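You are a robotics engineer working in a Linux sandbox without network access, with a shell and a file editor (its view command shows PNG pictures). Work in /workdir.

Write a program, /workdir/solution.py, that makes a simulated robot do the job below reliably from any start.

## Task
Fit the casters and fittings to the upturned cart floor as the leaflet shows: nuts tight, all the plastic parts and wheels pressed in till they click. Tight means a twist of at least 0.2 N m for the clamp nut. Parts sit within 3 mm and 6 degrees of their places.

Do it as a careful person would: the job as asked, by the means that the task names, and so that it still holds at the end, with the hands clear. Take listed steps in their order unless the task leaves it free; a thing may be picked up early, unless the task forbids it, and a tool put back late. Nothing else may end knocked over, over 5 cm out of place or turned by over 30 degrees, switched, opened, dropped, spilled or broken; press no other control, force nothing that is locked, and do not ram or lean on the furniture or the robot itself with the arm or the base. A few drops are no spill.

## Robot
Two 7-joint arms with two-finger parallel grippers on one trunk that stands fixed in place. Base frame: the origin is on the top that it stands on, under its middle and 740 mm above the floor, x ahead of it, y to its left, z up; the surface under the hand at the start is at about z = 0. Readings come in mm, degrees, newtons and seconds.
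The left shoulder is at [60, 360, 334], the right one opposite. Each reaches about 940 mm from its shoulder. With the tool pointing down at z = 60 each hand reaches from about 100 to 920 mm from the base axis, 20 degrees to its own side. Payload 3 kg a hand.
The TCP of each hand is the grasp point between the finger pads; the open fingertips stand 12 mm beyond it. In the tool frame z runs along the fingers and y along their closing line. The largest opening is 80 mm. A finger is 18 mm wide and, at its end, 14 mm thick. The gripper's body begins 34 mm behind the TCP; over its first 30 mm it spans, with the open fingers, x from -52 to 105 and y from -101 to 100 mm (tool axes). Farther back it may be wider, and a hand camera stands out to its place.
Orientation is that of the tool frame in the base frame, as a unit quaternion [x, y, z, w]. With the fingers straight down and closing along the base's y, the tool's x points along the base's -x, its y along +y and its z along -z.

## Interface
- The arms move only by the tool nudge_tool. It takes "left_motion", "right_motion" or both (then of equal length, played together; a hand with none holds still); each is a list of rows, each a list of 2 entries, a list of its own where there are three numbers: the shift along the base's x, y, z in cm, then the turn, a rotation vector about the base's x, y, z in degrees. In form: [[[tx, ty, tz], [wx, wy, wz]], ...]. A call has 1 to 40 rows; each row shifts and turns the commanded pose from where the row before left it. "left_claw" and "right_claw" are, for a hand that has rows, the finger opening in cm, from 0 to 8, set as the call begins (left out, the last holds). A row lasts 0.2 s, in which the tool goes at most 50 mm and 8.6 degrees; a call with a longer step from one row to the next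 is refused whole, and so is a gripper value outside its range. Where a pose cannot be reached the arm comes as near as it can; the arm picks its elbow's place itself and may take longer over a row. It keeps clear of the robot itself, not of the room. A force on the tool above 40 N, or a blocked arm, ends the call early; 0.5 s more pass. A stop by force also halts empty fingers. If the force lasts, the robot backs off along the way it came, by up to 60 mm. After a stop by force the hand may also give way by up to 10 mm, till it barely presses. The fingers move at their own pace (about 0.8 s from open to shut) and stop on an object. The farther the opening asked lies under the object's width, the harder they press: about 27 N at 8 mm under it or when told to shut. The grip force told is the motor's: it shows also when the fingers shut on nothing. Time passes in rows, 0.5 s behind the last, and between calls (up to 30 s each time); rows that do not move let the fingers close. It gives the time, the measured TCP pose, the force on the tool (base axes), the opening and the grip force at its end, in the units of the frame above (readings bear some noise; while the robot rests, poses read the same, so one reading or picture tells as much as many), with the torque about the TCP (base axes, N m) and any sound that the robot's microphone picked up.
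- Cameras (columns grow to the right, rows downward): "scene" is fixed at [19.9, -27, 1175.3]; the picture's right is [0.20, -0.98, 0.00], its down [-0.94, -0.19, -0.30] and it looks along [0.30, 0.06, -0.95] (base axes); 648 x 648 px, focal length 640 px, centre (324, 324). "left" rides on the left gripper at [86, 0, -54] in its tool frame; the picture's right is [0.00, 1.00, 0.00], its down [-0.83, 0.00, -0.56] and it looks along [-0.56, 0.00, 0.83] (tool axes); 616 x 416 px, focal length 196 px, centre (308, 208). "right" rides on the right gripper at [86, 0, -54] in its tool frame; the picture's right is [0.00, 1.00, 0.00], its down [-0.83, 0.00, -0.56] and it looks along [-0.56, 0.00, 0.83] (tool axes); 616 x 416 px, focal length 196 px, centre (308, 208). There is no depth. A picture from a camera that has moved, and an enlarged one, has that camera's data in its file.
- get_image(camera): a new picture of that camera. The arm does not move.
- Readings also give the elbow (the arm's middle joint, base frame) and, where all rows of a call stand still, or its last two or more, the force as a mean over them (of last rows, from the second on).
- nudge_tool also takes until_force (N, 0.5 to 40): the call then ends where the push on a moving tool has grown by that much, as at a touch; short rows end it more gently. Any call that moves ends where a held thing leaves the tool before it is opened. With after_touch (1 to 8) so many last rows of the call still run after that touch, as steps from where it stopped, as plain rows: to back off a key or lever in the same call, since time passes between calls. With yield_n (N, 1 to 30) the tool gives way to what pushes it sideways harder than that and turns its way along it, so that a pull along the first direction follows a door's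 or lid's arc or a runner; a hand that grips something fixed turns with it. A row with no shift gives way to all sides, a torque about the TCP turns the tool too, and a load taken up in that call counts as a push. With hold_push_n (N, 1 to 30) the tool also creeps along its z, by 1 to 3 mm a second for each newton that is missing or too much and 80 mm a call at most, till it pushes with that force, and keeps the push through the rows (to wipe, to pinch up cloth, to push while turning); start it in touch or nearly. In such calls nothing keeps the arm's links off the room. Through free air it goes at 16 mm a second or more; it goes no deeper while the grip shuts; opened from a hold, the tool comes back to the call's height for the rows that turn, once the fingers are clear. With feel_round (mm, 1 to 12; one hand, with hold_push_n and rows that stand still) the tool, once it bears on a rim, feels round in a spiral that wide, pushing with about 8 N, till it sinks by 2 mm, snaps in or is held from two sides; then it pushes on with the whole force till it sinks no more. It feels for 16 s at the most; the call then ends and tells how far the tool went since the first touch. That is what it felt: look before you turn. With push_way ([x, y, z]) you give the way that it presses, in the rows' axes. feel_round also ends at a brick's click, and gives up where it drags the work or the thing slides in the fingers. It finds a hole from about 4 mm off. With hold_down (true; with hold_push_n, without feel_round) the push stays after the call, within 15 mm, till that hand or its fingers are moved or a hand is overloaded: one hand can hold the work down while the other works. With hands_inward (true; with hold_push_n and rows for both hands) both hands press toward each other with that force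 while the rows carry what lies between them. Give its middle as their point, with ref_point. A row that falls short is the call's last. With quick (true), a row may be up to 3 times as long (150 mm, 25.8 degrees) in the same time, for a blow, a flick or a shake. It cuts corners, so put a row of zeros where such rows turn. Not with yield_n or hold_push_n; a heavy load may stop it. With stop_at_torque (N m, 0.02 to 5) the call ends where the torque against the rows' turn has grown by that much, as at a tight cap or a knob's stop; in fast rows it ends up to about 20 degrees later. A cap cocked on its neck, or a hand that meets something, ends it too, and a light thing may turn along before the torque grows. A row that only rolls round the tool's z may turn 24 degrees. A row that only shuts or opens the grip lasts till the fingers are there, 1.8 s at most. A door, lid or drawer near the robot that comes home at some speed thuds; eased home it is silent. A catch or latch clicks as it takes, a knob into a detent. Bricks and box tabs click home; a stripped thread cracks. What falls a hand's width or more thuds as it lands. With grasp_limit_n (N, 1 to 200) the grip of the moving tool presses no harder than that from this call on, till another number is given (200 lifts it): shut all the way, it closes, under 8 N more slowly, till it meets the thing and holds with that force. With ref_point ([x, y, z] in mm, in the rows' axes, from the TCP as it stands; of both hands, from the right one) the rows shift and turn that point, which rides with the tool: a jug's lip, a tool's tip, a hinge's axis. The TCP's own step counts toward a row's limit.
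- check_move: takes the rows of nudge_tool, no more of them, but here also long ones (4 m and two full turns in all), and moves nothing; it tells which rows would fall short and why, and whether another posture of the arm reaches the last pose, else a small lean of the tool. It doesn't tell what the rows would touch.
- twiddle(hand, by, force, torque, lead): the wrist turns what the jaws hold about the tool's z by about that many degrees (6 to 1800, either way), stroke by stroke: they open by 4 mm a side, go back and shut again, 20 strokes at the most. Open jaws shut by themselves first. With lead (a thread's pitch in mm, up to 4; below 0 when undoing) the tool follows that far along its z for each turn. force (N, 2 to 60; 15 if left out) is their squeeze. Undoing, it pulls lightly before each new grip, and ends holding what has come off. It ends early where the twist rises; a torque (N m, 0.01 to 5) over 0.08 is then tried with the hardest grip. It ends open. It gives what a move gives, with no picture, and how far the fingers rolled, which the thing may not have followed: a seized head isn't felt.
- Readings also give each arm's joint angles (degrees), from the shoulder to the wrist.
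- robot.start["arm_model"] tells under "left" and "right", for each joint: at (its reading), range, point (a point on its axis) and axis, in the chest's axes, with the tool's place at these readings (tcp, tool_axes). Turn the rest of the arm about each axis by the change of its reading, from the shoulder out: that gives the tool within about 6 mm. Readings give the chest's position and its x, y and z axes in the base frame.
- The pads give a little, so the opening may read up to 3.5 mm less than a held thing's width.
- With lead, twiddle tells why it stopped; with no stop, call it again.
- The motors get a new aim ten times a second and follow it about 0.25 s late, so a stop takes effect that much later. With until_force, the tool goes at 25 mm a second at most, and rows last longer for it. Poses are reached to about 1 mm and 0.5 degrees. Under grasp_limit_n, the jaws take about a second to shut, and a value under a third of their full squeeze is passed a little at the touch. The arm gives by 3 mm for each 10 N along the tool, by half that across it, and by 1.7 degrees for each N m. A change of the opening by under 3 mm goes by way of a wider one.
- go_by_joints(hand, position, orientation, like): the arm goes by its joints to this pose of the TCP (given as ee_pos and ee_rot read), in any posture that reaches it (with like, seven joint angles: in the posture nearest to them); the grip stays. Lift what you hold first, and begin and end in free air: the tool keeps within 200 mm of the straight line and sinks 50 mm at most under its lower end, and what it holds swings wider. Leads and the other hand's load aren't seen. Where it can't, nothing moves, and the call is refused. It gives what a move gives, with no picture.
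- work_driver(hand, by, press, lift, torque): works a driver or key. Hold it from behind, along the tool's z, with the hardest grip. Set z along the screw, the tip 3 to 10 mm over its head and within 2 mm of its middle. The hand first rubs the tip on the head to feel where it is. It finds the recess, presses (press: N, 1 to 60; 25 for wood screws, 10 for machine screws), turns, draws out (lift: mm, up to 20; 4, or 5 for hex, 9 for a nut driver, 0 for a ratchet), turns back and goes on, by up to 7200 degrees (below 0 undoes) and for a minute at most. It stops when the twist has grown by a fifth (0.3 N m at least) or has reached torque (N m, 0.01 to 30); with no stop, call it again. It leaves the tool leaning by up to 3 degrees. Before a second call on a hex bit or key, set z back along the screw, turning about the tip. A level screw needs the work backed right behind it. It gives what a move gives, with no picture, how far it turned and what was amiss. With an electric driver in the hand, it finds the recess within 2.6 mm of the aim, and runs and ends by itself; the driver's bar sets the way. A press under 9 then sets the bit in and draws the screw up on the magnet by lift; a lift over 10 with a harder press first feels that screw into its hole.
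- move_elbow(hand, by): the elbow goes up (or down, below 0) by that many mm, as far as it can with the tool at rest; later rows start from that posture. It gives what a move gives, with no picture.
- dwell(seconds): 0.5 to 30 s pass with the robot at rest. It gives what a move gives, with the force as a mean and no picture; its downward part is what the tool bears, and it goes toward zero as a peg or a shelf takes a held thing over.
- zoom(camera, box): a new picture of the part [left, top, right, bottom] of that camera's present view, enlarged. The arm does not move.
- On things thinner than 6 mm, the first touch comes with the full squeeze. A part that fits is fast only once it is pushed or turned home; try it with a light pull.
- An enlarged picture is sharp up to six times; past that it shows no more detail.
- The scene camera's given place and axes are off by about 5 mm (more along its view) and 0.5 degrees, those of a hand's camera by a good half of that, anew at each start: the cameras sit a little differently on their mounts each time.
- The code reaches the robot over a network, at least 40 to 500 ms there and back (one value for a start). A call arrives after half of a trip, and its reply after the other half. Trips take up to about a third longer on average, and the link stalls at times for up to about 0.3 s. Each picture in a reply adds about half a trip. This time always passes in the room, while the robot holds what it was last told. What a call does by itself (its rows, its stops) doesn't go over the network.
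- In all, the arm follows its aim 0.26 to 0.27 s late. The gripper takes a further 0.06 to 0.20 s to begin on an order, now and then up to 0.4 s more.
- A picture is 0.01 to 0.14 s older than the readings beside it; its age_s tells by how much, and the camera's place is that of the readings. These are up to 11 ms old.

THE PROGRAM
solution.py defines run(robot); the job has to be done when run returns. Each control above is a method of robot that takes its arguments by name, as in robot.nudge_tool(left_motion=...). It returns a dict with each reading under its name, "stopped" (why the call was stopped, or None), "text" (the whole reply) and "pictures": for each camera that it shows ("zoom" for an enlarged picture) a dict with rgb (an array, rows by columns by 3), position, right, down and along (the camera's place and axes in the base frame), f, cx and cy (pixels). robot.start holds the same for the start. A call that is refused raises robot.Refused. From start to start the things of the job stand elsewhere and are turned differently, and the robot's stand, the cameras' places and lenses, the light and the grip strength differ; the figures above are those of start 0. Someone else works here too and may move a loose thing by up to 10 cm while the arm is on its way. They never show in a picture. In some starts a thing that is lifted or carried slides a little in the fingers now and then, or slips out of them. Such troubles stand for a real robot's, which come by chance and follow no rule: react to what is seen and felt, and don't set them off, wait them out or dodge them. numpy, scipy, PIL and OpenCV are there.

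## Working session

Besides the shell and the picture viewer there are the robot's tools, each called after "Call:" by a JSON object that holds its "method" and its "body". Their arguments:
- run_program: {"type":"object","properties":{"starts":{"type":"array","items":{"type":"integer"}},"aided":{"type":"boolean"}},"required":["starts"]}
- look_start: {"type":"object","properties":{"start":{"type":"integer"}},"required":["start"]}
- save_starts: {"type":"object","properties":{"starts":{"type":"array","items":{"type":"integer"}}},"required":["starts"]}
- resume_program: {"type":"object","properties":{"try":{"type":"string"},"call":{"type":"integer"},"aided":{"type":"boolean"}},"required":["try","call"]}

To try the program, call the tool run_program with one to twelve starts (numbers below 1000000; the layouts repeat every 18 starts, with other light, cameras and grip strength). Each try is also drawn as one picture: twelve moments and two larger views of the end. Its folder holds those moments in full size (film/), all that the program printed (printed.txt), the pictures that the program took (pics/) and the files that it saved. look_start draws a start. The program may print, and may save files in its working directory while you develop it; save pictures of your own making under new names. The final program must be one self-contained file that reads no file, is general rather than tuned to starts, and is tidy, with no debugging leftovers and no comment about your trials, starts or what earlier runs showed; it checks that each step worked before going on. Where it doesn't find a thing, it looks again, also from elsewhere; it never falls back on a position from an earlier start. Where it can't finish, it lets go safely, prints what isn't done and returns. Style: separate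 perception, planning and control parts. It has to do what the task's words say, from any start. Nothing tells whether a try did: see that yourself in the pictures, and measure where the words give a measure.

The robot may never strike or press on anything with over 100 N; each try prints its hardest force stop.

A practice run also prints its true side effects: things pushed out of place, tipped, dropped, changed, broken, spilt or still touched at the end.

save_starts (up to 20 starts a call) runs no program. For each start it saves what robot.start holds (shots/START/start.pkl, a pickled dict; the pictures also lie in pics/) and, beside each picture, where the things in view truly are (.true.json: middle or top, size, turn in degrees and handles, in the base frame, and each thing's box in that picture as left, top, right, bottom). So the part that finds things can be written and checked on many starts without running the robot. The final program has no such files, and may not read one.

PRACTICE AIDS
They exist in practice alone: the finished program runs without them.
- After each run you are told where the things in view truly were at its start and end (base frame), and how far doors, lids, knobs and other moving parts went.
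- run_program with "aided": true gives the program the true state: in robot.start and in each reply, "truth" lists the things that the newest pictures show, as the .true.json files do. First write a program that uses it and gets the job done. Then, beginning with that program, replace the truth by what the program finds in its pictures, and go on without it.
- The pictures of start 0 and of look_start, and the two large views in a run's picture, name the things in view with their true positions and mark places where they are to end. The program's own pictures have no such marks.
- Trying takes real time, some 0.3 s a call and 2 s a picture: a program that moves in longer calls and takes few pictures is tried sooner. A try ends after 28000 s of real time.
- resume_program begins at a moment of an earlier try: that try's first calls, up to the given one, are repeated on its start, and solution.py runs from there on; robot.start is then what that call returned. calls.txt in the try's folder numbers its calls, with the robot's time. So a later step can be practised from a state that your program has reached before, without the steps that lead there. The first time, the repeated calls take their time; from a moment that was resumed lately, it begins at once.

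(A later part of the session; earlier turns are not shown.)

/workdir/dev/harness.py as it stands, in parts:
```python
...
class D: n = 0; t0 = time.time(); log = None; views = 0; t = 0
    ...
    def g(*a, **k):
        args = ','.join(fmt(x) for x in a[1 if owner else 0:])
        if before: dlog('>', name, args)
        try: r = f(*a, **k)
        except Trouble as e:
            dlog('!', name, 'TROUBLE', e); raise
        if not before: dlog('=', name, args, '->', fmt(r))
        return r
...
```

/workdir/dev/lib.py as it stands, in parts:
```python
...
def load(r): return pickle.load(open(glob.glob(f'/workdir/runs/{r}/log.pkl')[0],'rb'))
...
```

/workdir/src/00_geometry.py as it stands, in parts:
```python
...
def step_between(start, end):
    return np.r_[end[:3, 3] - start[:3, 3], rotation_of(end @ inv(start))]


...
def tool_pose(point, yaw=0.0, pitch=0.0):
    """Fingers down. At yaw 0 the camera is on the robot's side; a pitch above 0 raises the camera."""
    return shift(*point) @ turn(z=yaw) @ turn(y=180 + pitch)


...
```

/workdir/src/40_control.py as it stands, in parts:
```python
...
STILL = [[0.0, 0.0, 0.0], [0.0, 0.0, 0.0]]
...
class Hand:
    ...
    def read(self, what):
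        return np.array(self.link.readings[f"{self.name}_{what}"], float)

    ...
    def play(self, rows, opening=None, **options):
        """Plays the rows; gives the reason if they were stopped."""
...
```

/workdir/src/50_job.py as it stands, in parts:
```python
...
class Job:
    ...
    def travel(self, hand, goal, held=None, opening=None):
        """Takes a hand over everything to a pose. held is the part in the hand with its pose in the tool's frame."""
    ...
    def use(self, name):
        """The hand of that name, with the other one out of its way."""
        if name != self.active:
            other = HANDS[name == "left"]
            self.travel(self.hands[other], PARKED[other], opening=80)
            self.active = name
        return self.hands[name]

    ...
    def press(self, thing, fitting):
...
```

```bash
cd /workdir && cat src/40_control.py src/50_job.py
```

```text
# ======================================================================================================
# Control
# ======================================================================================================

STILL = [[0.0, 0.0, 0.0], [0.0, 0.0, 0.0]]


class Trouble(Exception):
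    """A step didn't go as planned."""


class Link:
    """The robot, with its newest readings and the sounds heard since they were last cleared."""

    def __init__(self, robot):
        self.robot, self.readings, self.heard = robot, robot.start, ""

    def call(self, control, **arguments):
        try:
            reply = getattr(self.robot, control)(**arguments)
        except self.robot.Refused as refusal:
            raise Trouble(f"{control} was refused: {refusal}") from refusal
        if "left_ee_pos" in reply:
            self.readings = reply
            self.heard += reply["text"]
        return reply


def rows_along(poses):
    steps = (step_between(start, end) for start, end in zip(poses, poses[1:]))
    return [[(step[:3] / 10).tolist(), step[3:].tolist()] for step in steps]


class Hand:
    """One arm with its gripper and its camera."""

    def __init__(self, link, name):
        self.link, self.name, self.mount = link, name, Mount()
        self.lens = link.robot.start["pictures"][name]

    def read(self, what):
        return np.array(self.link.readings[f"{self.name}_{what}"], float)

    @property
    def pose(self):
        return frame(Rotation.from_quat(self.read("ee_rot")).as_matrix().T, self.read("ee_pos"))

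    @property
    def opening(self):
        return float(self.read("gripper_width"))

    def play(self, rows, opening=None, **options):
        """Plays the rows; gives the reason if they were stopped."""
        if opening is not None:
            options[f"{self.name}_claw"] = float(np.clip(opening, 0, 80)) / 10
        for first in range(0, len(rows), 40):
            stopped = self.link.call("nudge_tool", **{f"{self.name}_motion": rows[first:first + 40]}, **options)["stopped"]
            if stopped:
                return stopped
        return None

    def rows_to(self, poses, shift_step=45.0, turn_step=8.0):
        return rows_along(traced([self.pose, *poses], shift_step, turn_step))

    def reaches(self, poses):
        rows = rows_along([self.pose, *poses])
        return "would fall short" not in self.link.call("check_move", **{f"{self.name}_motion": rows})["text"]

    def move(self, *poses, speed=45.0, **options):
        """Goes through the poses; anything that keeps the tool from the last of them is Trouble."""
        stopped = self.play(self.rows_to(poses, speed), **options)
        miss = step_between(self.pose, poses[-1])
        if stopped or norm(miss[:3]) > 6 or norm(miss[3:]) > 4:
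            raise Trouble(f"the {self.name} hand didn't get there: {stopped or 'it fell short'}")

    def settle(self, pose):
        """Takes out what is left between the tool and a pose."""
        for _ in range(4):
            miss = step_between(self.pose, pose)
            if norm(miss[:3]) < 0.3 and norm(miss[3:]) < 0.25:
                break
            self.play(self.rows_to([pose], 10, 3) + [STILL])

    def lower(self, pose, force, speed=5.0):
        """Goes toward a pose until it meets something; gives the height that is left."""
        self.play(self.rows_to([pose], speed), until_force=force)
        return self.pose[2, 3] - pose[2, 3]

    def push_down(self, force, seconds, **options):
        self.play([STILL] * round(seconds / 0.2), hold_push_n=force, push_way=[0, 0, -1], **options)

    def grip(self, opening):
        self.play([STILL], opening)
        return self.opening

    def picture(self):
        return View(self.link.call("get_image", camera=self.name)["pictures"][self.name], self.mount, self.opening)

    def close_up(self, point, radius):
        """An enlarged picture of what lies within a radius of a point."""
        x, y, depth = apply(inv(self.pose @ CAMERA_IN_TOOL), point)
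        size = np.array(self.lens["rgb"].shape[1::-1])
        half = size / 2 * np.clip(2 * self.lens["f"] * radius / max(depth, 1) / size[1], 1 / 6, 1)
        middle = np.clip(size / 2 + self.lens["f"] * np.array([x, y]) / max(depth, 1), half, size - half)
        reply = self.link.call("zoom", camera=self.name, box=np.r_[middle - half, middle + half].round().astype(int).tolist())
        return View(reply["pictures"]["zoom"], self.mount, self.opening)


def move_both(hands, poses):
    """Takes both hands straight to their poses at once."""
    steps = [step_between(hand.pose, pose) for hand, pose in zip(hands, poses)]
    count = int(max(max(norm(step[:3]) / 45, norm(step[3:]) / 8) for step in steps)) + 1
    rows = {f"{hand.name}_motion": [[(step[:3] / 10 / count).tolist(), (step[3:] / count).tolist()]] * count + [STILL] * 2
            for hand, step in zip(hands, steps)}
    stopped = hands[0].link.call("nudge_tool", **rows, left_claw=8, right_claw=8)["stopped"]
    if stopped:
        raise Trouble(f"the hands were stopped: {stopped}")

# ======================================================================================================
# The job
# ======================================================================================================

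SWEEP = ((380, 450, -170, 250), (560, 450, -170, 290), (560, 150, -490, 290), (380, 150, -490, 250))   # x, left y, right y, z
PARKED = {"left": tool_pose((290, 700, 340), 55), "right": tool_pose((290, -700, 340), -55)}
SURE, SEEN = 0.5, 0.36                               # the quality of a fit that needs no second look, and of one that counts
HOVER = 60.0


@dataclass
class Fitting:
    """How a kind of part goes into its seat."""
    depth: float                                     # from the first possible touch down to the seat
    let_go: tuple = (0,)                             # the heights over the seat at which the fingers may open
    lean: float = 56.0
    press_opening: float = None                      # of the fingers as they press it home


FITTINGS = {RING: Fitting(8, press_opening=78), CATCH: Fitting(10, press_opening=0), BUSH: Fitting(10, (3, 5), press_opening=0),
            RAIL: Fitting(20, (0, 4, 8, 12)), FORK: Fitting(18), NUT: Fitting(15.5, lean=2), WHEEL: Fitting(12, press_opening=0)}


class Job:
    def __init__(self, robot):
        self.link, self.planner = Link(robot), Planner(robot.start)
        self.hands = {name: Hand(self.link, name) for name in HANDS}
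        self.things, self.floor, self.active = [], None, None

    def others(self, thing):
        return [other for other in self.things if other is not thing]

    def loose(self, kinds=PARTS):
        return [thing for thing in self.things if thing.kind in kinds and not thing.fitted]

    def missing(self, kind):
        return kind.count - sum(thing.kind is kind for thing in self.things)

    # ---------------------------------------------------------------- getting about

    def travel(self, hand, goal, held=None, opening=None):
        """Takes a hand over everything to a pose. held is the part in the hand with its pose in the tool's frame."""
        points = np.r_[finger_points(hand.opening), finger_points(hand.opening if opening is None else opening)]
        if held:
            points = np.r_[points, apply(held[1], held[0].kind.shape.skin)]
        things = self.others(held and held[0])
        for _ in range(2):
            routes = self.planner.routes(hand.name, things, hand.read("joint angles"), hand.pose, goal, points)
            for poses, _ in itertools.islice(routes, 3):
                if hand.reaches([*poses, goal]):
                    if poses[0, 2, 3] > hand.pose[2, 3] + 2:
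                        hand.move(poses[0])
                    hand.move(*thinned(poses), opening=opening)
                    if poses[-1, 2, 3] > goal[2, 3] + 2:
                        hand.move(goal)
                    return
            self.ease(hand, points, things)
        self.planner.shunned.append((hand.name, goal))
        raise Trouble(f"the {hand.name} hand finds no way")

    def ease(self, hand, points, things):
        """Lifts the hand and brings the arm back into the posture that the planner reckons with."""
        pose = shift(z=max(0, 200 - hand.pose[2, 3])) @ hand.pose
        hand.play(hand.rows_to([pose]))
        posture = self.planner.arms[hand.name].solve(pose[None])[0][0]
        self.link.call("go_by_joints", hand=hand.name, position=pose[:3, 3].tolist(),
                       orientation=Rotation.from_matrix(pose[:3, :3]).as_quat().tolist(), like=posture.tolist())

    def use(self, name):
        """The hand of that name, with the other one out of its way."""
        if name != self.active:
            other = HANDS[name == "left"]
            self.travel(self.hands[other], PARKED[other], opening=80)
            self.active = name
        return self.hands[name]

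    # ---------------------------------------------------------------- looking

    def sweep(self):
        """Pictures of the whole table."""
        hands, views = list(self.hands.values()), []
        if self.floor is None:
            move_both(hands, [shift(min(0, 470 - hand.pose[0, 3]), 0, max(0, 290 - hand.pose[2, 3])) @ hand.pose for hand in hands])
        else:
            self.travel(self.use("right"), tool_pose((SWEEP[0][0], *SWEEP[0][2:]), 0, 30), opening=80)
            self.travel(hands[0], tool_pose((*SWEEP[0][:2], SWEEP[0][3]), 0, 30))
        self.active = None
        for x, *ys, z in SWEEP:
            move_both(hands, [tool_pose((x, y, z), 0, 30) for y in ys])
            views += [hand.picture() for hand in hands]
        return views

    def look_at(self, point, distance, radius, yaw=None, pitch=30, names=None):
        """A picture of a point from about a distance, yaw and pitch."""
        options = list(itertools.product(range(0, 360, 20), (-15, 0, 15, 30, 45, 60), (1, 1.25, 1.6)))
        poses = np.array([tool_pose(point, a, b) @ shift(*-distance * far * CAMERA_IN_TOOL[:3, 2] - CAMERA_IN_TOOL[:3, 3])
                          for a, b, far in options])
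        costs = np.array([0.2 * abs(b - pitch) + 15 * far + (0.2 * abs((a - yaw + 180) % 360 - 180) if yaw is not None else 0)
                          for a, b, far in options])
        costs[poses[:, 2, 3] < 75] = np.inf
        stance = self.planner.stance(self.things, poses, costs, 80, 15, names or sorted(HANDS, key=lambda name: name != self.active))
        if stance is None:
            raise Trouble("there is no place to look from")
        hand = self.use(stance[0])
        self.travel(hand, stance[1], opening=80)
        hand.play([STILL] * 2)
        return hand.close_up(point, radius)

    def refit(self, views, thing, radius=9):
        """Whether the views show a loose part about where it is believed to be; if so, its pose is brought up to date."""
        others = self.others(thing)
        quality, pose = Search(views, thing.kind, others).near(thing.middle, radius, supports(others, thing.middle))
        if quality > SEEN:
            thing.pose = thing.kind.nearest(pose, thing.pose)
        return quality > SEEN

    def get_bearings(self):
        """Finds the floor and what stands round it, and calibrates both cameras on the floor."""
        views = self.sweep()
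        self.planner.region = table_region(views)
        self.things = find_station(views, self.planner.region)
        if not any(thing.kind is FLOOR for thing in self.things):
            raise Trouble("the cart floor is not to be seen")
        floor, close = next(thing.pose for thing in self.things if thing.kind is FLOOR), []
        for name, side in (("right", 1), ("left", -1)):
            for x, yaw, pitch, distance in ((0, 130, 30, 220), (0, 60, 30, 220), (0, -40, 10, 220), (-60, 0, 20, 170)):
                close.append(self.look_at(apply(floor, (x, 0, FLOOR_TOP)), distance, 0.65 * distance, side * yaw, pitch, [name]))
        self.floor = calibrate(close, floor)
        self.things = [Thing(thing.kind, self.floor if thing.kind in (FLOOR, BATTENS) else thing.pose) for thing in self.things]
        for thing in self.things:
            if thing.kind in (BLOCK, STRIPS, LEAFLET, CARTON):
                search = Search(views, thing.kind, self.others(thing))
                thing.pose = search.refine(search.best_views(thing.middle), thing.pose, None, 5)
        return views

    def take_stock(self, views, hints=()):
        """Finds all the loose parts anew. While some are missing, it looks again from other places."""
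        self.things = [thing for thing in self.things if thing not in self.loose()]
        rows = PLAN[self.planner.region]
        corners = [np.r_[x, y, 0] for x in (130, 660, 400) for y in np.linspace(rows[:, 1].min() + 110, rows[:, 1].max() - 110, 4)]
        doubted = []
        for place in [None, *hints, *corners]:
            try:
                if place is not None:
                    views = views + [self.look_at(place, 230, 230)]
                for kind in PARTS:
                    for quality, thing in find_parts(views, self.things, kind, self.missing(kind), self.planner.region):
                        if not self.missing(kind) or any(other.kind is kind and norm(other.middle - thing.middle) < 12 for other in doubted):
                            continue
                        if quality < SURE:
                            doubted.append(Thing(kind, thing.pose))
                            views = views + [self.look_at(thing.middle, 170, kind.shape.radius + 40)]
                        if quality >= SURE or self.refit(views[-1:], thing, 14):
                            self.things.append(thing)
            except Trouble:
                continue
            if not any(self.missing(kind) for kind in PARTS):
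                break

    # ---------------------------------------------------------------- handling

    def pick(self, thing, plan):
        """Takes a part and lifts it; gives its pose in the tool's frame, or None if the plan no longer suits what is seen."""
        hand, before = self.use(plan.hand), thing.pose
        self.travel(hand, shift(z=HOVER) @ thing.pose @ plan.grip, opening=80)
        hand.play([STILL])
        views = [hand.close_up(thing.middle, thing.kind.shape.radius + 30)]
        if not self.refit(views, thing):
            raise Trouble(f"the {thing.kind.name} is not where it was")
        for other in self.loose():
            if other is not thing and views[0].holds(views[0].project(other.middle), 30):
                search = Search(views, other.kind, self.others(other))
                pose = search.refine(views, other.pose, search.screens(other.middle))
                if search.quality(views, pose, search.screens(other.middle)) > SURE:
                    other.pose = pose
        tool = thing.pose @ plan.grip
        play = self.planner.fit_cost(self.planner.room(self.others(thing)), tool[None], plan.width)[1][0]
        change = step_between(before, thing.pose)
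        if not play or norm(change[3:]) > 12 or norm(change[:3]) > (1.5 if plan.way_out else 12):
            return None
        if not hand.reaches([shift(z=HOVER) @ tool, tool] + [thing.pose @ pose @ plan.grip for pose in plan.way_out]):
            self.planner.shunned.append((hand.name, tool))
            return None
        above = shift(z=np.clip(apply(thing.pose, thing.kind.shape.corners)[:, 2].max() + 22 - tool[2, 3], 12, HOVER)) @ tool
        hand.move(shift(z=HOVER) @ tool, opening=plan.width + 2 * play)
        hand.lower(above, 4)
        hand.settle(above)
        if hand.lower(tool, 4) > 2.5:
            self.planner.shunned.append((hand.name, tool))
            hand.move(shift(z=HOVER) @ tool)
            raise Trouble(f"the fingers met something on the way down to the {thing.kind.name}")
        hand.settle(tool)
        if not plan.width - 7 < hand.grip(0) < plan.width + 3 or hand.opening < 0.8:
            hand.grip(plan.width + 2 * play)
            hand.move(shift(z=HOVER) @ tool)
            raise Trouble(f"the fingers didn't get the {thing.kind.name}")
        if plan.way_out:
            hand.move(*[thing.pose @ pose @ plan.grip for pose in plan.way_out], speed=5, until_force=12)
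        hand.move(shift(z=30) @ hand.pose, speed=10)
        return inv(plan.grip)

    def see_in_hand(self, hand, thing, in_hand):
        view = hand.close_up(apply(hand.pose @ in_hand, thing.kind.shape.middle), thing.kind.shape.radius * 1.1 + 6)
        quality, in_hand = find_in_hand(view, thing.kind, in_hand)
        return in_hand

    def bring(self, thing, plan, in_hand, height):
        """Brings a held part to a height over the plan's target; gives the tool's pose for the target."""
        hand = self.hands[plan.hand]
        self.travel(hand, shift(z=height + 8) @ plan.target @ plan.grip, (thing, in_hand))
        hand.play([STILL])
        in_hand = thing.kind.nearest(self.see_in_hand(hand, thing, in_hand), in_hand)
        tool = plan.target @ inv(in_hand)
        hand.settle(shift(z=height) @ tool)
        return tool

    def let_go(self, hand, plan):
        hand.grip(plan.width + 2 * plan.release_play)
        hand.move(shift(z=45) @ hand.pose, speed=15)

    def set_aside(self, thing, plan):
        in_hand = self.pick(thing, plan)
        if in_hand is not None:
            hand = self.hands[plan.hand]
            tool = self.bring(thing, plan, in_hand, 6)
            hand.lower(shift(z=-1) @ tool, 1.5, speed=1)
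            self.let_go(hand, plan)
            thing.pose = plan.target

    def fit(self, thing, plan, seat):
        in_hand = self.pick(thing, plan)
        if in_hand is None:
            return
        hand, fitting = self.hands[plan.hand], FITTINGS[thing.kind]
        raised = plan.target[2, 3] - seat[2, 3]
        tool = self.bring(thing, plan, in_hand, fitting.depth - raised + 3)
        self.insert(hand, thing, plan, tool, raised)
        thing.pose, thing.fitted = seat, True
        if fitting.press_opening is not None:
            self.press(thing, fitting)

    def insert(self, hand, thing, plan, tool, raised):
        left = hand.lower(shift(z=-2 * (not raised)) @ tool, 6, speed=2)
        if thing.kind is NUT:
            hand.push_down(5, 1)
            for _ in range(4):
                reply = self.link.call("twiddle", hand=hand.name, by=1800, lead=1.0, torque=0.3)
        elif not raised:
            hand.push_down(10, 1.4)
            hand.push_down(20, 1.4)
        self.let_go(hand, plan)

    def press(self, thing, fitting):
        top = apply(thing.pose, thing.kind.shape.corners)[:, 2].max()
        poses = np.array([tool_pose((*thing.middle[:2], top + FINGER_TIP), yaw) for yaw in range(0, 360, 15)])
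        turns = norm(rotation_of(poses @ inv(self.hands[self.active].pose)), axis=1)
        name, pose = self.planner.stance(self.others(thing), poses, 0.03 * turns, fitting.press_opening, 2, [self.active])
        hand = self.use(name)
        self.travel(hand, shift(z=35) @ pose, opening=fitting.press_opening)
        hand.settle(shift(z=14) @ pose)
        hand.lower(pose, 3, speed=2)
        for force in (10, 20, 30):
            hand.push_down(force, 1.4)
        hand.move(shift(z=45) @ pose, speed=15)
        hand.close_up(thing.middle, thing.kind.shape.radius + 20)

    # ---------------------------------------------------------------- the steps

    def advance(self, kind, seat):
        """Makes the next move toward a part of the kind in the seat."""
        planner, fitting = self.planner, FITTINGS[kind]
        goal = Goal(np.array([shift(z=height) @ seat @ like for like in kind.likes for height in fitting.let_go]),
                    np.tile(0.8 * np.array(fitting.let_go), len(kind.likes)), fitting.lean, True)
        for thing in self.loose():
            if thing.kind is not kind and norm((thing.middle - self.floor[:3, 3])[:2]) < HOLE_RADIUS:
                return self.set_aside(thing, planner.move_aside(thing, self.others(thing), favoured=self.active))
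        direct = {thing: planner.transfer(thing, self.others(thing), goal, self.active) for thing in self.loose([kind])}
        for thing in sorted(direct, key=lambda thing: direct[thing].cost if direct[thing] else np.inf):
            plan, final = planner.next_move(thing, self.others(thing), goal, self.active)
            if plan:
                return self.fit(thing, plan, seat) if final else self.set_aside(thing, plan)
        for thing in direct:
            for other in planner.blockers(thing, self.others(thing), goal):
                plan = planner.move_aside(other, self.others(other), thing.middle, self.active)
                if plan:
                    return self.set_aside(other, plan)
        raise Trouble(f"no {kind.name} can be taken")

    def work(self):
        if self.floor is None:
            self.take_stock(self.get_bearings())
        for kind, seats in SEATS.items():
            for number, seat in enumerate(seats):
                for _ in range(6):
                    if sum(thing.kind is kind and thing.fitted for thing in self.things) > number:
                        break
                    self.advance(kind, self.floor @ seat)


def run(robot):
    Job(robot).work()
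```

```bash
cd /workdir && cat dev/harness.py build.py; tail -n 12 dev/c9a.txt dev/c9b.txt | cut -c1-200; sed -n '/^\[7[0-9] /p;/^\[8[0-9] /p' runs/011_start2/log.txt
```

```text
# ---- development harness ----
import pickle, time, traceback, os, re, glob
np.set_printoptions(precision=2, suppress=True, linewidth=250)
KINDS = {k.name: k for k in PARTS + (FLOOR, BATTENS, LEAFLET, CARTON, BLOCK, STRIPS, ARM_FOOT, POST_FOOT)}
class D: n = 0; t0 = time.time(); log = None; views = 0; t = 0
def dlog(*a):
    D.log.write(f"[{D.n} t{D.t:.0f} r{time.time()-D.t0:.0f}] " + ' '.join(str(x) for x in a) + '\n'); D.log.flush()
def yp(T): return f"({T[0,3]:.1f},{T[1,3]:.1f},{T[2,3]:.1f} y{(heading(T[:3,1])+90)%360-180:.1f} p{np.degrees(np.arctan2(T[2,0],-T[2,2])):.1f})"
def fmt(x):
    if isinstance(x, Thing): return f"{x.kind.name}@{x.middle.round(1)}L{x.kind.lie(x.pose)}"
    if isinstance(x, Transfer): return f"<{x.hand} c{x.cost:.0f} w{x.width} p{x.play},{x.release_play} o{len(x.way_out)} to{yp(x.target@x.grip)}>"
    if isinstance(x, np.ndarray) and x.shape == (4, 4): return yp(x)
    if isinstance(x, (Kind, Hand)): return x.name
    if isinstance(x, (float, np.floating)): return f"{x:.2f}"
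    if isinstance(x, (tuple, list)) and len(x) < 7: return '[' + ','.join(fmt(y) for y in x) + ']'
    if isinstance(x, (int, str, bool, np.bool_, type(None))) or isinstance(x, np.ndarray) and x.size < 8: return str(x)
    return '.'
def trace(owner, name, before=False):
    f = getattr(owner, name) if owner else globals()[name]
    def g(*a, **k):
        args = ','.join(fmt(x) for x in a[1 if owner else 0:])
        if before: dlog('>', name, args)
        try: r = f(*a, **k)
        except Trouble as e:
            dlog('!', name, 'TROUBLE', e); raise
        if not before: dlog('=', name, args, '->', fmt(r))
        return r
    if owner: setattr(owner, name, g)
    else: globals()[name] = g
class Proxy:
    def __init__(s, robot): s.r = robot; s.start = robot.start; s.Refused = robot.Refused
    def __getattr__(s, name):
        def call(**k):
            D.n += 1
            try: r = getattr(s.r, name)(**k)
            except s.Refused as e:
                dlog('REFUSED', name, e); raise
            D.t = r.get('time_s', D.t)
            o = {a: b for a, b in k.items() if not a.endswith('motion') and a not in ('position', 'orientation', 'like', 'push_way', 'box')}
            h = k.get('hand') or ('left' if 'left_motion' in k else 'right')
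            if 'left_ee_pos' in r:
                T = frame(Rotation.from_quat(r[h+'_ee_rot']).as_matrix().T, r[h+'_ee_pos'])
                rows = k.get(h+'_motion', []); tot = np.sum([x[0] for x in rows], axis=0)*10 if rows else ''
                extra = [l for l in r['text'].split('\n') if l.strip() and not re.match(r'\s*(left_|right_|chest |time_s|\w+ joints allow)', l)]
                dlog('  ', name[:5], h[0], len(rows), tot, o or '', yp(T), 'F', r[h+'_contact_force'], 'M', r[h+'_moment'], 'w', r[h+'_gripper_width'], r['stopped'] or '', ' | '.join(extra)[:400],
                     {a: b for a, b in r.items() if not a.startswith(('left', 'right', 'chest', 'time_s', 'text', 'truth', 'pictures', 'stopped'))} or '')
            elif name == 'check_move':
                if 'every row is in reach' not in r['text']: dlog('   check', h, r['text'][:300].replace('\n', ' '))
            return r
        return call
_init = View.__init__
def _view(s, picture, mount, opening):
    _init(s, picture, mount, opening); s.id = D.n
    if D.log: pickle.dump((picture, mount.error, mount.table_colour, opening), open(f'v{D.n}.pkl', 'wb')); dlog('   view', D.n)
View.__init__ = _view
def checkpoint(job):
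    pickle.dump(dict(things=[(t.kind.name, t.pose, t.fitted) for t in job.things], floor=job.floor, active=job.active, region=np.packbits(job.planner.region),
                     mounts={n: (h.mount.error, h.mount.table_colour) for n, h in job.hands.items()}, n=D.n, start={k: v for k, v in job.link.robot.start.items() if k != 'pictures'},
                     lens={n: dict(h.lens, rgb=np.zeros(h.lens['rgb'].shape[:2]+(0,))) for n, h in job.hands.items()}, readings=job.link.readings), open(f'cp{D.n}.pkl', 'wb'))
def restore(robot, path):
    c = pickle.load(open(path, 'rb')); robot.start = dict(c['start'], pictures=c['lens']); job = Job(robot); D.n = c['n']
    job.things = [Thing(KINDS[a], b, f) for a, b, f in c['things']]; job.floor = c['floor']; job.active = c['active']; job.link.readings = c['readings']
    job.planner.region = np.unpackbits(c['region'])[:PLAN.shape[0]*PLAN.shape[1]].reshape(PLAN.shape[:2]) > 0
    for n, (e, tc) in c['mounts'].items(): job.hands[n].mount.set(e); job.hands[n].mount.table_colour = tc
    return job
_advance = Job.advance
def _adv(s, kind, seat):
    checkpoint(s); dlog('CP', kind.name, seat[:3, 3])
    if STOP and kind.name in STOP: raise SystemExit
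    return _advance(s, kind, seat)
Job.advance = _adv
_fih = find_in_hand
def find_in_hand(view, kind, expected):
    r = _fih(view, kind, expected); d = step_between(expected, r[1]); d[:3] = apply(r[1], kind.shape.middle) - apply(expected, kind.shape.middle)
    pickle.dump((kind.name, expected, r[1]), open(f'h{view.id}.pkl', 'wb')); dlog('= in_hand', kind.name, f'q{r[0]:.2f}', d); return r
_near = Search.near
def _nr(s, point, radius, heights=(0.0,)):
    r = _near(s, point, radius, heights)
    if len(s.views) == 1: dlog('= near', s.kind.name, f'q{r[0]:.2f}', r[1] is not None and fmt(Thing(s.kind, r[1])), 'was', np.round(point, 1))
    return r
Search.near = _nr
for n in ('pick', 'fit', 'set_aside', 'press', 'ease', 'take_stock', 'look_at', 'bring', 'insert'):
    if hasattr(Job, n): trace(Job, n, True)
for n in ('find_parts', 'calibrate'): trace(None, n)
trace(Hand, 'settle', True)
def run(robot):
    D.log = open('log.txt', 'w'); robot = Proxy(robot); cv2.setNumThreads(1)
    job = restore(robot, RESUME) if RESUME else Job(robot)
    try: (globals().get('experiment') or Job.work)(job)
    except SystemExit: pass
    except Exception: traceback.print_exc(); dlog(traceback.format_exc())
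    dlog('mounts', [h.mount.error for h in job.hands.values()])
    print('fitted', sum(t.fitted for t in job.things), 'calls', D.n, f'sim {D.t:.0f} real {time.time()-D.t0:.0f}')
import sys,glob
s=''.join(open(f).read() for f in sorted(glob.glob('/workdir/src/*.py')))
a=dict(x.split('=',1) for x in sys.argv[1:] if '=' in x)
if 'final' not in sys.argv:
    cp=a.get('cp'); cp=cp and glob.glob(f"/workdir/runs/{cp.split(':')[0]}*/cp{cp.split(':')[1]}.pkl")[0]
    s+=f"\nRESUME={cp!r}\nSTOP={a.get('stop','').replace('_',' ').split(',') if 'stop' in a else None!r}\n"+open('/workdir/dev/harness.py').read()+(open(a['x']).read() if 'x' in a else '')
compile(s,'solution.py','exec'); open('/workdir/solution.py','w').write(s)
==> dev/c9a.txt <==
1 [block wheel 9 L0>0 0>0 w21 o0] [stop bush 36 L0>0 60>60 w18 o0] 132s
3 [stop catch 3 L0>0 0>0 w16 o0] [stop bush 25 L2>2 -0>-0 w24 o0] [stop bush 25 L2>0 -30>60 w18 o0] [stop fork 44 L0>0 -20>-20 w33 o0] [stop nut 11 L0>0 -20>-20 w26 o0] 80s
0 [stop fork 24 L0>0 40>40 w30 o0] [stop fork 29 L0>0 60>60 w30 o0] 47s
8 [block wheel 10 L0>0 0>0 w21 o0] [stop catch 37 L2>0 -35>55 w38 o0] [stop fork 38 L0>0 -10>-10 w33 o0] 77s
9 [hole wheel 3 L0>0 0>0 w21 o0] [stop bush 40 L3>2 -30>38 w18 o0] [stop bush 25 L2>0 -30>60 w18 o0] 100s
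4 [hole nut 14 L0>0 10>10 w26 o0] [stop catch 29 L0>0 50>50 w38 o0] [stop nut 14 L0>0 -30>-30 w26 o0] 58s

==> dev/c9b.txt <==
14 [hole fork 7 L0>0 0>0 w30 o7] [block wheel 5 L0>0 0>0 w21 o0] [stop catch 14 L2>2 0>0 w38 o0] [stop catch 27 L2>0 -35>55 w38 o0] rail 32 L0 0>0 w2 p6 o1 126s
10 [stop bush 31 L3>2 -20>48 w18 o0] [stop bush 25 L2>0 -30>60 w18 o0] fork 13 L0 0>0 w30 p4 o1 [stop nut 10 L0>0 -10>-10 w26 o0] 67s
11 [stop fork 35 L0>0 0>0 w33 o0] [stop nut 14 L0>0 30>30 w26 o0] [stop nut 18 L0>0 40>40 w26 o0] 78s
15 [hole nut 41 L0>0 30>30 w26 o1] [stop catch 30 L2>2 30>8 w38 o0] [stop catch 26 L2>0 -35>55 w38 o0] [stop fork 35 L0>0 0>0 w33 o0] 62s
17 [hole wheel 5 L0>0 -0>0 w21 o0] [stop catch 10 L2>2 0>0 w38 o0] [stop catch 27 L2>0 -35>55 w38 o0] [stop bush 19 L2>2 30>30 w18 o0] [stop bush 25 L2>0 -30>60 w18 o0] 116s
[70 t155 r192]    nudge l 8 [-55.75 237.6    1.6 ]  (464.2,120.1,101.6 y-59.7 p0.1) F [0.2, 0.4, -0.3] M [0.01, 0.04, -0.03] w 4.5  left joints allow a turn about the tool's z of: [220.0, -150.0] 
[71 t156 r194]    nudge l 2 [  0.15  -2.5  -48.2 ]  (463.3,115.5,53.8 y-60.3 p-0.3) F [0.4, 0.4, 0.1] M [0.01, -0.01, -0.02] w 4.5  left joints allow a turn about the tool's z of: [220.0, -190.0] 
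[72 t157 r194]    nudge l 1 [0. 0. 0.]  (463.4,115.6,54.2 y-60.3 p-0.3) F [-0.3, 0.2, -0.4] M [0.0, -0.02, -0.01] w 4.5  left joints allow a turn about the tool's z of: [220.0, -190.0] 
[73 t157 r195]    view 73
[73 t157 r196] = in_hand ring q0.68 [-0.05  0.2   0.06 -0.06  0.13 -0.02]
[73 t157 r196] > settle (464.2,117.6,45.4 y-59.8 p-0.1)
[74 t159 r197]    nudge l 2 [ 0.75  1.97 -8.78]  (465.1,117.6,45.5 y-59.7 p-0.4) F [-0.2, 0.9, -0.6] M [0.02, -0.02, -0.01] w 4.5  left joints allow a turn about the tool's z of: [230.0, -190.0] 
[75 t161 r198]    nudge l 2 [-0.95 -0.03 -0.08]  (464.2,117.6,45.2 y-59.7 p0.4) F [-0.2, 0.4, -0.9] M [0.0, 0.02, -0.02] w 4.5  left joints allow a turn about the tool's z of: [230.0, -190.0] 
[76 t162 r199]    nudge l 2 [-0.05 -0.03  0.22]  (465.1,117.7,45.1 y-59.7 p-0.0) F [-0.1, 0.6, -0.6] M [-0.01, -0.02, -0.04] w 4.5  left joints allow a turn about the tool's z of: [230.0, -190.0] 
[77 t163 r200]    nudge l 2 [-0.95 -0.13  0.32]  (463.5,116.8,45.2 y-59.7 p-0.3) F [0.5, -1.0, -0.3] M [0.02, -0.03, 0.0] w 4.5  left joints allow a turn about the tool's z of: [230.0, -190.0] 
[77 t163 r200] > insert left,ring@[483.2 -98.   14. ]L0,<left c13 w4 p6.0,6.0 o0 to(464.4,117.6,34.4 y-59.8 p0.0)>,(464.2,117.6,34.4 y-59.8 p-0.1),0.00
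[78 t166 r203]    nudge l 7 [  0.65   0.77 -12.78] {'until_force': 6} (463.9,116.9,34.7 y-59.8 p-0.2) F [0.2, -0.8, 0.1] M [-0.01, 0.03, -0.02] w 4.5 stopped in row 7 (left hand): the force on the tool changed by as much as was asked; the commanded pose now lies on the row's line, as far along as the tool got left joints allow a turn about the tool's z of: [230.0, -190.0] | heard: snap | stopped in row 7 (left hand): the force on the tool changed by as much as was asked; the commanded pose now lies on the row's line, as far along as the tool got {'heard': 'snap'}
[79 t168 r205]    nudge l 7 [0. 0. 0.] {'hold_push_n': 10} (464.0,116.9,34.6 y-59.8 p-0.2) F [-3.9, -0.5, 11.5] M [0.1, 0.07, 0.02] w 4.5  left joints allow a turn about the tool's z of: [230.0, -190.0] 
[80 t171 r207]    nudge l 7 [0. 0. 0.] {'hold_push_n': 20} (464.1,116.7,34.6 y-60.0 p-0.4) F [-7.2, 1.3, 21.0] M [0.03, 0.09, -0.03] w 4.5  left joints allow a turn about the tool's z of: [230.0, -190.0] 
[81 t173 r208]    nudge l 1 [0. 0. 0.] {'left_claw': 1.6} (464.1,116.6,34.6 y-60.1 p-0.4) F [0.3, 0.4, 0.5] M [0.0, -0.04, 0.01] w 16.7  left joints allow a turn about the tool's z of: [230.0, -190.0] 
[82 t174 r209]    nudge l 3 [ 0.  0. 45.]  (464.6,118.9,72.1 y-60.0 p-0.2) F [0.7, 0.3, -0.6] M [0.0, 0.0, 0.01] w 16.7  left joints allow a turn about the tool's z of: [220.0, -190.0] 
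[82 t174 r209] ! insert TROUBLE the left hand didn't get there: it fell short
[82 t174 r209] ! fit TROUBLE the left hand didn't get there: it fell short
[82 t174 r209] Traceback (most recent call last):
[82 t174 r209] mounts [array([ 1.34, -1.23,  1.56,  0.05, -0.06, -0.03]), array([ 0.97,  0.59, -4.12,  0.13,  0.06,  0.15])]
```

```bash
cd /workdir
cat > dev/exp1.py <<'E'

def experiment(job):
    hand = job.use('left')
    job.travel(hand, tool_pose((464, 117, 110), -60, 0), opening=30)
    hand.play([STILL]*4)
    P0 = hand.pose; cmd = np.zeros(6); out = []
    def do(step, tag, still=2, n=1):
        nonlocal cmd
        step = np.array(step, float); cmd = cmd + step
        hand.play([[(step[:3]/10/n).tolist(), (step[3:]/n).tolist()]]*n + [STILL]*still)
        out.append((tag, step, cmd.copy(), step_between(P0, hand.pose), hand.read('joint angles')))
    for i in range(3): do([0]*6, 'still')
    for i in range(8): do([.3,0,0,0,0,0], '+x')
    for i in range(8): do([-.3,0,0,0,0,0], '-x')
    for ax in range(3):
        for i in range(3):
            for s in (1,-1): do(np.eye(6)[ax]*5*s, 'ax')
    for i in range(3):
        for s in (1,-1): do(np.eye(6)[4]*.3*s, 'pitch')
    for i in range(8): do([0,0,-1,0,0,0], 'down', still=0)
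    for i in range(3):
        do([0,0,40,0,0,0], 'up40', still=0); do([0]*6,'still',still=0); do([0,0,-40,0,0,0], 'dn40', still=0); do([0]*6,'still',still=0)
    for i in range(2):
        do([100,-200,0,0,0,40], 'fast', still=0, n=5); do([0]*6,'still',still=0); do([-100,200,0,0,0,-40], 'fast', still=1, n=5); do([0]*6,'still',still=0)
    pickle.dump(out, open('exp.pkl','wb'))
E
python build.py cp=011_start2:49 x=dev/exp1.py; ls runs; cat runs/011_start2/calls.txt | sed -n '45,52p' | cut -c1-150
```

```text
002_start1
003_start2
004_start2
005_start2
006_start2
007_start2
008_start0
008_start1
008_start2
008_start3
008_start4
008_start5
008_start6
008_start7
008_start8
009_start10
009_start11
009_start12
009_start13
009_start14
009_start15
009_start16
009_start17
009_start9
010_start2
011_start16
011_start2
45 88.0 s zoom
46 88.6 s check_move
47 90.7 s nudge_tool
48 92.0 s nudge_tool
49 92.3 s zoom
50 122.8 s check_move
51 128.5 s nudge_tool
52 129.6 s nudge_tool
```

Call:
{"method": "resume_program", "body": {"try": "011_start2", "call": 49}}

```text
start 2: the program ran to its end; ended at 196 s after 74 calls; force stops 0; side effects: none; picture: runs/012_start2/film.png
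truly, at the start (base frame, mm): axle rail middle [391.0, 520.0, 7.0], turned -90.0 degrees; axle rail middle [547.0, 497.0, 7.0], turned -109.0 degrees; caster fork middle [195.0, 193.0, 20.0], turned -102.0 degrees; caster fork middle [311.0, 266.0, 20.0], turned -75.0 degrees; caster fork middle [435.0, 293.0, 20.0], turned -44.0 degrees; caster fork middle [240.0, 428.0, 20.0], turned 106.0 degrees; canister ring middle [483.0, -98.0, 14.0], turned -91.0 degrees; door catch middle [370.0, -125.0, 13.0], turned -8.0 degrees; door catch middle [279.0, -424.0, 13.0], turned 81.0 degrees; pivot bush middle [453.0, -183.0, 12.0], turned 11.0 degrees; pivot bush middle [338.0, -404.0, 12.0], turned -143.0 degrees; clamp nut middle [158.0, -5.0, 11.0], turned 60.0 degrees; clamp nut middle [221.0, 131.0, 11.0], turned -58.0 degrees; clamp nut middle [359.0, -294.0, 11.0], turned 88.0 degrees; clamp nut middle [567.0, -212.0, 11.0], turned -2.0 degrees; small wheel middle [141.0, -150.0, 25.0], turned 10.0 degrees
truly, at the end (base frame, mm): axle rail middle [391.0, 520.0, 7.0], turned -90.0 degrees; axle rail middle [547.0, 497.0, 7.0], turned -109.0 degrees; caster fork middle [195.0, 193.0, 20.0], turned -102.0 degrees; caster fork middle [311.0, 266.0, 20.0], turned -75.0 degrees; caster fork middle [435.0, 293.0, 20.0], turned -44.0 degrees; caster fork middle [240.0, 428.0, 20.0], turned 106.0 degrees; canister ring middle [483.0, -98.0, 14.0], turned -91.0 degrees; door catch middle [370.0, -125.0, 13.0], turned -8.0 degrees; door catch middle [279.0, -424.0, 13.0], turned 81.0 degrees; pivot bush middle [453.0, -183.0, 12.0], turned 11.0 degrees; pivot bush middle [338.0, -404.0, 12.0], turned -143.0 degrees; clamp nut middle [158.0, -5.0, 11.0], turned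 60.0 degrees; clamp nut middle [221.0, 131.0, 11.0], turned -58.0 degrees; clamp nut middle [359.0, -294.0, 11.0], turned 88.0 degrees; clamp nut middle [567.0, -212.0, 11.0], turned -2.0 degrees; small wheel middle [141.0, -150.0, 25.0], turned 10.0 degrees
fitted 0 calls 123 sim 196 real 132
```

```bash
cd /workdir && python -c "
import pickle,numpy as np
np.set_printoptions(precision=2,suppress=True,linewidth=200,floatmode='fixed')
o=pickle.load(open('runs/012_start2/exp.pkl','rb'))
j0=o[0][4]
for t,s,c,m,j in o: print(t.ljust(6),c[:3],c[4].round(1),'err',m-c, (j-j0))
"
```

```text
still  [0.00 0.00 0.00] 0.0 err [0.00 0.00 0.00 0.00 0.00 0.00] [0.00 0.00 0.00 0.00 0.00 0.00 0.00]
still  [0.00 0.00 0.00] 0.0 err [0.00 0.00 0.00 0.00 0.00 0.00] [0.00 0.00 0.00 0.00 0.00 0.00 0.00]
still  [0.00 0.00 0.00] 0.0 err [0.00 0.00 0.00 0.00 0.00 0.00] [0.00 0.00 0.00 0.00 0.00 0.00 0.00]
+x     [0.30 0.00 0.00] 0.0 err [-0.30  0.00  0.00  0.00  0.00  0.00] [0.00 0.00 0.00 0.00 0.00 0.00 0.00]
+x     [0.60 0.00 0.00] 0.0 err [0.50 0.30 0.10 0.00 0.00 0.00] [ 0.00  0.10  0.00 -0.20  0.00  0.10  0.00]
+x     [0.90 0.00 0.00] 0.0 err [0.20 0.30 0.10 0.00 0.00 0.00] [ 0.00  0.10  0.00 -0.20  0.00  0.10  0.00]
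+x     [1.20 0.00 0.00] 0.0 err [-0.10  0.30  0.10  0.00  0.00  0.00] [ 0.00  0.10  0.00 -0.20  0.00  0.10  0.00]
+x     [1.50 0.00 0.00] 0.0 err [-0.40  0.30  0.10  0.00  0.00  0.00] [ 0.00  0.10  0.00 -0.20  0.00  0.10  0.00]
+x     [1.80 0.00 0.00] 0.0 err [0.30 0.10 0.00 0.00 0.00 0.00] [ 0.00  0.20  0.00 -0.40  0.00  0.20 -0.10]
+x     [2.10 0.00 0.00] 0.0 err [0.00 0.10 0.00 0.00 0.00 0.00] [ 0.00  0.20  0.00 -0.40  0.00  0.20 -0.10]
+x     [2.40 0.00 0.00] 0.0 err [-0.30  0.10  0.00  0.00  0.00  0.00] [ 0.00  0.20  0.00 -0.40  0.00  0.20 -0.10]
-x     [2.10 0.00 0.00] 0.0 err [0.00 0.10 0.10 0.00 0.00 0.00] [ 0.00  0.20  0.00 -0.40  0.00  0.20 -0.10]
-x     [1.80 0.00 0.00] 0.0 err [0.30 0.10 0.10 0.00 0.00 0.00] [ 0.00  0.20  0.00 -0.40  0.00  0.20 -0.10]
-x     [1.50 0.00 0.00] 0.0 err [0.60 0.10 0.00 0.00 0.00 0.00] [ 0.00  0.20  0.00 -0.40  0.00  0.20 -0.10]
-x     [1.20 0.00 0.00] 0.0 err [0.00 0.10 0.10 0.00 0.00 0.00] [ 0.00  0.10  0.00 -0.20  0.00  0.10  0.00]
-x     [0.90 0.00 0.00] 0.0 err [0.30 0.10 0.00 0.00 0.00 0.00] [ 0.00  0.10  0.00 -0.20  0.00  0.10  0.00]
-x     [0.60 0.00 0.00] 0.0 err [-0.50  0.20  0.10  0.00  0.00  0.00] [0.00 0.00 0.00 0.00 0.00 0.00 0.00]
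-x     [0.30 0.00 0.00] 0.0 err [-0.20  0.20  0.10  0.00  0.00  0.00] [0.00 0.00 0.00 0.00 0.00 0.00 0.00]
-x     [-0.00  0.00  0.00] 0.0 err [0.10 0.20 0.10 0.00 0.00 0.00] [0.00 0.00 0.00 0.00 0.00 0.00 0.00]
ax     [5.00 0.00 0.00] 0.0 err [ 0.60  0.80 -0.20  0.00  0.00  0.00] [-0.20  0.60 -0.20 -0.90 -0.10  0.40 -0.30]
ax     [0.00 0.00 0.00] 0.0 err [ 0.10 -0.10 -0.30  0.00  0.00  0.00] [0.00 0.00 0.00 0.00 0.00 0.00 0.00]
ax     [5.00 0.00 0.00] 0.0 err [-0.50  1.00  0.00  0.00  0.00  0.00] [-0.10  0.50 -0.20 -0.70 -0.10  0.30 -0.30]
ax     [0.00 0.00 0.00] 0.0 err [ 0.20  0.30 -0.20  0.00  0.00  0.00] [0.00 0.00 0.00 0.00 0.00 0.00 0.00]
ax     [5.00 0.00 0.00] 0.0 err [-1.00  0.90 -0.30  0.00  0.00  0.00] [-0.10  0.40 -0.20 -0.60 -0.10  0.20 -0.20]
ax     [0.00 0.00 0.00] 0.0 err [ 0.10  0.00 -0.10  0.00  0.00  0.00] [0.00 0.10 0.00 0.00 0.00 0.00 0.00]
ax     [0.00 5.00 0.00] 0.0 err [-0.10  0.40 -0.40  0.00  0.00  0.00] [-0.40 -0.30 -0.10  0.50  0.20 -0.30 -0.70]
ax     [0.00 0.00 0.00] 0.0 err [-1.00  0.80 -0.20  0.00  0.00  0.00] [ 0.00 -0.10  0.00  0.20  0.00 -0.10  0.00]
ax     [0.00 5.00 0.00] 0.0 err [-0.60  0.30 -0.50  0.00  0.00  0.00] [-0.40 -0.30  0.00  0.60  0.20 -0.30 -0.60]
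ax     [0.00 0.00 0.00] 0.0 err [0.40 0.40 0.40 0.00 0.00 0.00] [ 0.00 -0.10  0.00  0.00  0.10  0.10 -0.10]
ax     [0.00 5.00 0.00] 0.0 err [ 0.40 -0.10  0.50  0.00  0.00  0.00] [-0.40 -0.30  0.00  0.40  0.30 -0.10 -0.70]
ax     [0.00 0.00 0.00] 0.0 err [0.50 0.60 0.30 0.00 0.00 0.00] [ 0.00  0.00  0.00  0.00  0.10  0.10 -0.10]
ax     [0.00 0.00 5.00] 0.0 err [ 0.20  0.50 -0.40  0.00  0.00  0.00] [-0.20 -0.70  0.30  0.00  0.60  0.70 -0.50]
ax     [0.00 0.00 0.00] 0.0 err [0.40 0.30 0.10 0.00 0.00 0.00] [0.00 0.00 0.00 0.00 0.00 0.00 0.00]
ax     [0.00 0.00 5.00] 0.0 err [0.20 0.40 0.20 0.00 0.00 0.00] [-0.20 -0.80  0.40  0.10  0.70  0.80 -0.50]
ax     [0.00 0.00 0.00] 0.0 err [-0.10  0.70  0.00  0.00  0.00  0.00] [0.00 0.00 0.00 0.00 0.00 0.00 0.00]
ax     [0.00 0.00 5.00] 0.0 err [ 0.40  0.40 -0.60  0.00  0.00  0.00] [-0.20 -0.70  0.30  0.00  0.60  0.60 -0.40]
ax     [0.00 0.00 0.00] 0.0 err [0.10 0.40 0.10 0.00 0.00 0.00] [0.00 0.00 0.00 0.00 0.00 0.00 0.00]
pitch  [0.00 0.00 0.00] 0.3 err [ 0.10  0.40  0.00 -0.07  0.27 -0.00] [-0.30  0.10  0.30 -0.30  0.60  0.60 -0.60]
pitch  [0.00 0.00 0.00] 0.0 err [0.00 0.40 0.10 0.00 0.00 0.00] [-0.10  0.00  0.10  0.00  0.00  0.00 -0.10]
pitch  [0.00 0.00 0.00] 0.3 err [ 0.10  0.40  0.00 -0.07  0.27 -0.00] [-0.30  0.10  0.30 -0.30  0.60  0.60 -0.60]
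pitch  [0.00 0.00 0.00] 0.0 err [0.00 0.30 0.00 0.00 0.00 0.00] [-0.10  0.00  0.10  0.00  0.10  0.00 -0.10]
pitch  [0.00 0.00 0.00] 0.3 err [ 0.00  0.30  0.00  0.00 -0.30  0.00] [-0.10  0.00  0.10  0.00  0.10  0.00 -0.10]
pitch  [0.00 0.00 0.00] 0.0 err [0.00 0.30 0.00 0.00 0.00 0.00] [-0.10  0.00  0.10  0.00  0.10  0.00 -0.10]
down   [ 0.00  0.00 -1.00] 0.0 err [ 0.00  0.30  0.90 -0.06 -0.10 -0.00] [-0.10  0.00  0.10  0.00  0.00  0.00  0.00]
down   [ 0.00  0.00 -2.00] 0.0 err [ 0.00  0.50 -0.20  0.00  0.00  0.00] [ 0.00  0.40 -0.10  0.00 -0.20 -0.30  0.10]
down   [ 0.00  0.00 -3.00] 0.0 err [ 0.20  0.40 -0.40  0.00  0.00  0.00] [ 0.10  0.50 -0.10  0.00 -0.40 -0.40  0.20]
down   [ 0.00  0.00 -4.00] 0.0 err [ 0.10  0.40 -0.40  0.00  0.00  0.00] [ 0.10  0.70 -0.20  0.00 -0.50 -0.60  0.30]
down   [ 0.00  0.00 -5.00] 0.0 err [ 0.10  0.40 -0.30  0.00  0.00  0.00] [ 0.20  0.90 -0.30 -0.10 -0.60 -0.70  0.40]
down   [ 0.00  0.00 -6.00] 0.0 err [ 0.00  0.40 -0.50  0.00  0.00  0.00] [ 0.20  1.00 -0.40 -0.10 -0.70 -0.90  0.50]
down   [ 0.00  0.00 -7.00] 0.0 err [ 0.00  0.40 -0.50  0.00  0.00  0.00] [ 0.30  1.20 -0.40 -0.10 -0.90 -1.00  0.60]
down   [ 0.00  0.00 -8.00] 0.0 err [ 0.20  0.20 -0.30  0.00  0.00  0.00] [ 0.30  1.40 -0.50 -0.10 -1.00 -1.10  0.70]
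up40   [ 0.00  0.00 32.00] 0.0 err [-0.60 -0.80  0.20 -0.06 -0.10 -0.00] [-1.00 -5.00  1.90  0.10  3.90  4.60 -2.70]
still  [ 0.00  0.00 32.00] 0.0 err [-0.60 -0.70  0.60  0.00  0.00  0.00] [-1.00 -5.10  1.90  0.10  3.90  4.70 -2.70]
dn40   [ 0.00  0.00 -8.00] 0.0 err [-1.40 -0.20  0.80  0.00  0.00  0.00] [ 0.00  1.10 -0.10  0.10 -1.00 -1.00  0.90]
still  [ 0.00  0.00 -8.00] 0.0 err [-1.50  0.00  0.70  0.00  0.00  0.00] [ 0.00  1.10 -0.10  0.10 -1.00 -1.10  0.80]
up40   [ 0.00  0.00 32.00] 0.0 err [-1.10 -0.50 -0.20 -0.06 -0.10 -0.00] [-1.40 -5.10  2.20  0.30  3.90  4.40 -2.60]
still  [ 0.00  0.00 32.00] 0.0 err [-1.20 -0.70 -0.50  0.00  0.00  0.00] [-1.30 -5.00  2.20  0.20  3.80  4.50 -2.50]
dn40   [ 0.00  0.00 -8.00] 0.0 err [-1.30  1.10  1.00  0.00  0.00  0.00] [-0.40  1.00  0.20  0.20 -1.10 -1.00  0.80]
still  [ 0.00  0.00 -8.00] 0.0 err [-1.10  1.00  0.50  0.00  0.00  0.00] [-0.40  1.10  0.20  0.20 -1.20 -1.10  0.80]
up40   [ 0.00  0.00 32.00] 0.0 err [-0.90  0.80 -1.20 -0.06 -0.10 -0.00] [-1.80 -5.00  2.50  0.40  3.70  4.30 -2.70]
still  [ 0.00  0.00 32.00] 0.0 err [-0.90  0.50 -1.30  0.00  0.00  0.00] [-1.80 -5.00  2.40  0.30  3.70  4.40 -2.60]
dn40   [ 0.00  0.00 -8.00] 0.0 err [-1.60  0.60 -0.40  0.00  0.00  0.00] [-0.60  1.20  0.40  0.10 -1.50 -1.20  1.10]
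still  [ 0.00  0.00 -8.00] 0.0 err [-1.90  0.60 -0.70  0.00  0.00  0.00] [-0.60  1.30  0.40  0.20 -1.50 -1.30  1.10]
fast   [ 100.00 -200.00   -8.00] 0.0 err [-0.20 -0.20 -0.20  0.36 -0.07  0.08] [ 19.20  26.90  -6.30 -44.80  -2.30  18.50  50.90]
still  [ 100.00 -200.00   -8.00] 0.0 err [-0.50  0.30 -0.40  0.14 -0.22 -0.03] [ 19.10  26.70  -6.20 -44.40  -2.30  18.00  50.70]
fast   [ 0.00  0.00 -8.00] 0.0 err [ 1.70  0.60  1.30  0.06  0.10 -0.10] [-3.20  1.60  2.70 -0.50 -2.70 -0.50  1.60]
still  [ 0.00  0.00 -8.00] 0.0 err [ 1.90  0.60  1.30  0.06  0.10 -0.10] [-3.20  1.60  2.70 -0.60 -2.70 -0.40  1.70]
fast   [ 100.00 -200.00   -8.00] 0.0 err [-1.30 -0.50  0.00  0.38  0.19  0.08] [ 19.00  26.90  -6.00 -44.80  -2.20  18.70  50.80]
still  [ 100.00 -200.00   -8.00] 0.0 err [-1.40 -0.10  0.30  0.06  0.10 -0.15] [ 18.90  26.60  -6.00 -44.30  -2.20  18.10  50.60]
fast   [ 0.00  0.00 -8.00] 0.0 err [-0.40 -1.30 -0.50 -0.27 -0.24 -0.26] [-3.10  1.70  2.80 -0.10 -3.10 -1.40  2.10]
still  [ 0.00  0.00 -8.00] 0.0 err [-0.40 -1.30 -0.60 -0.11 -0.20 -0.26] [-3.10  1.70  2.80 -0.20 -3.10 -1.30  2.10]
```

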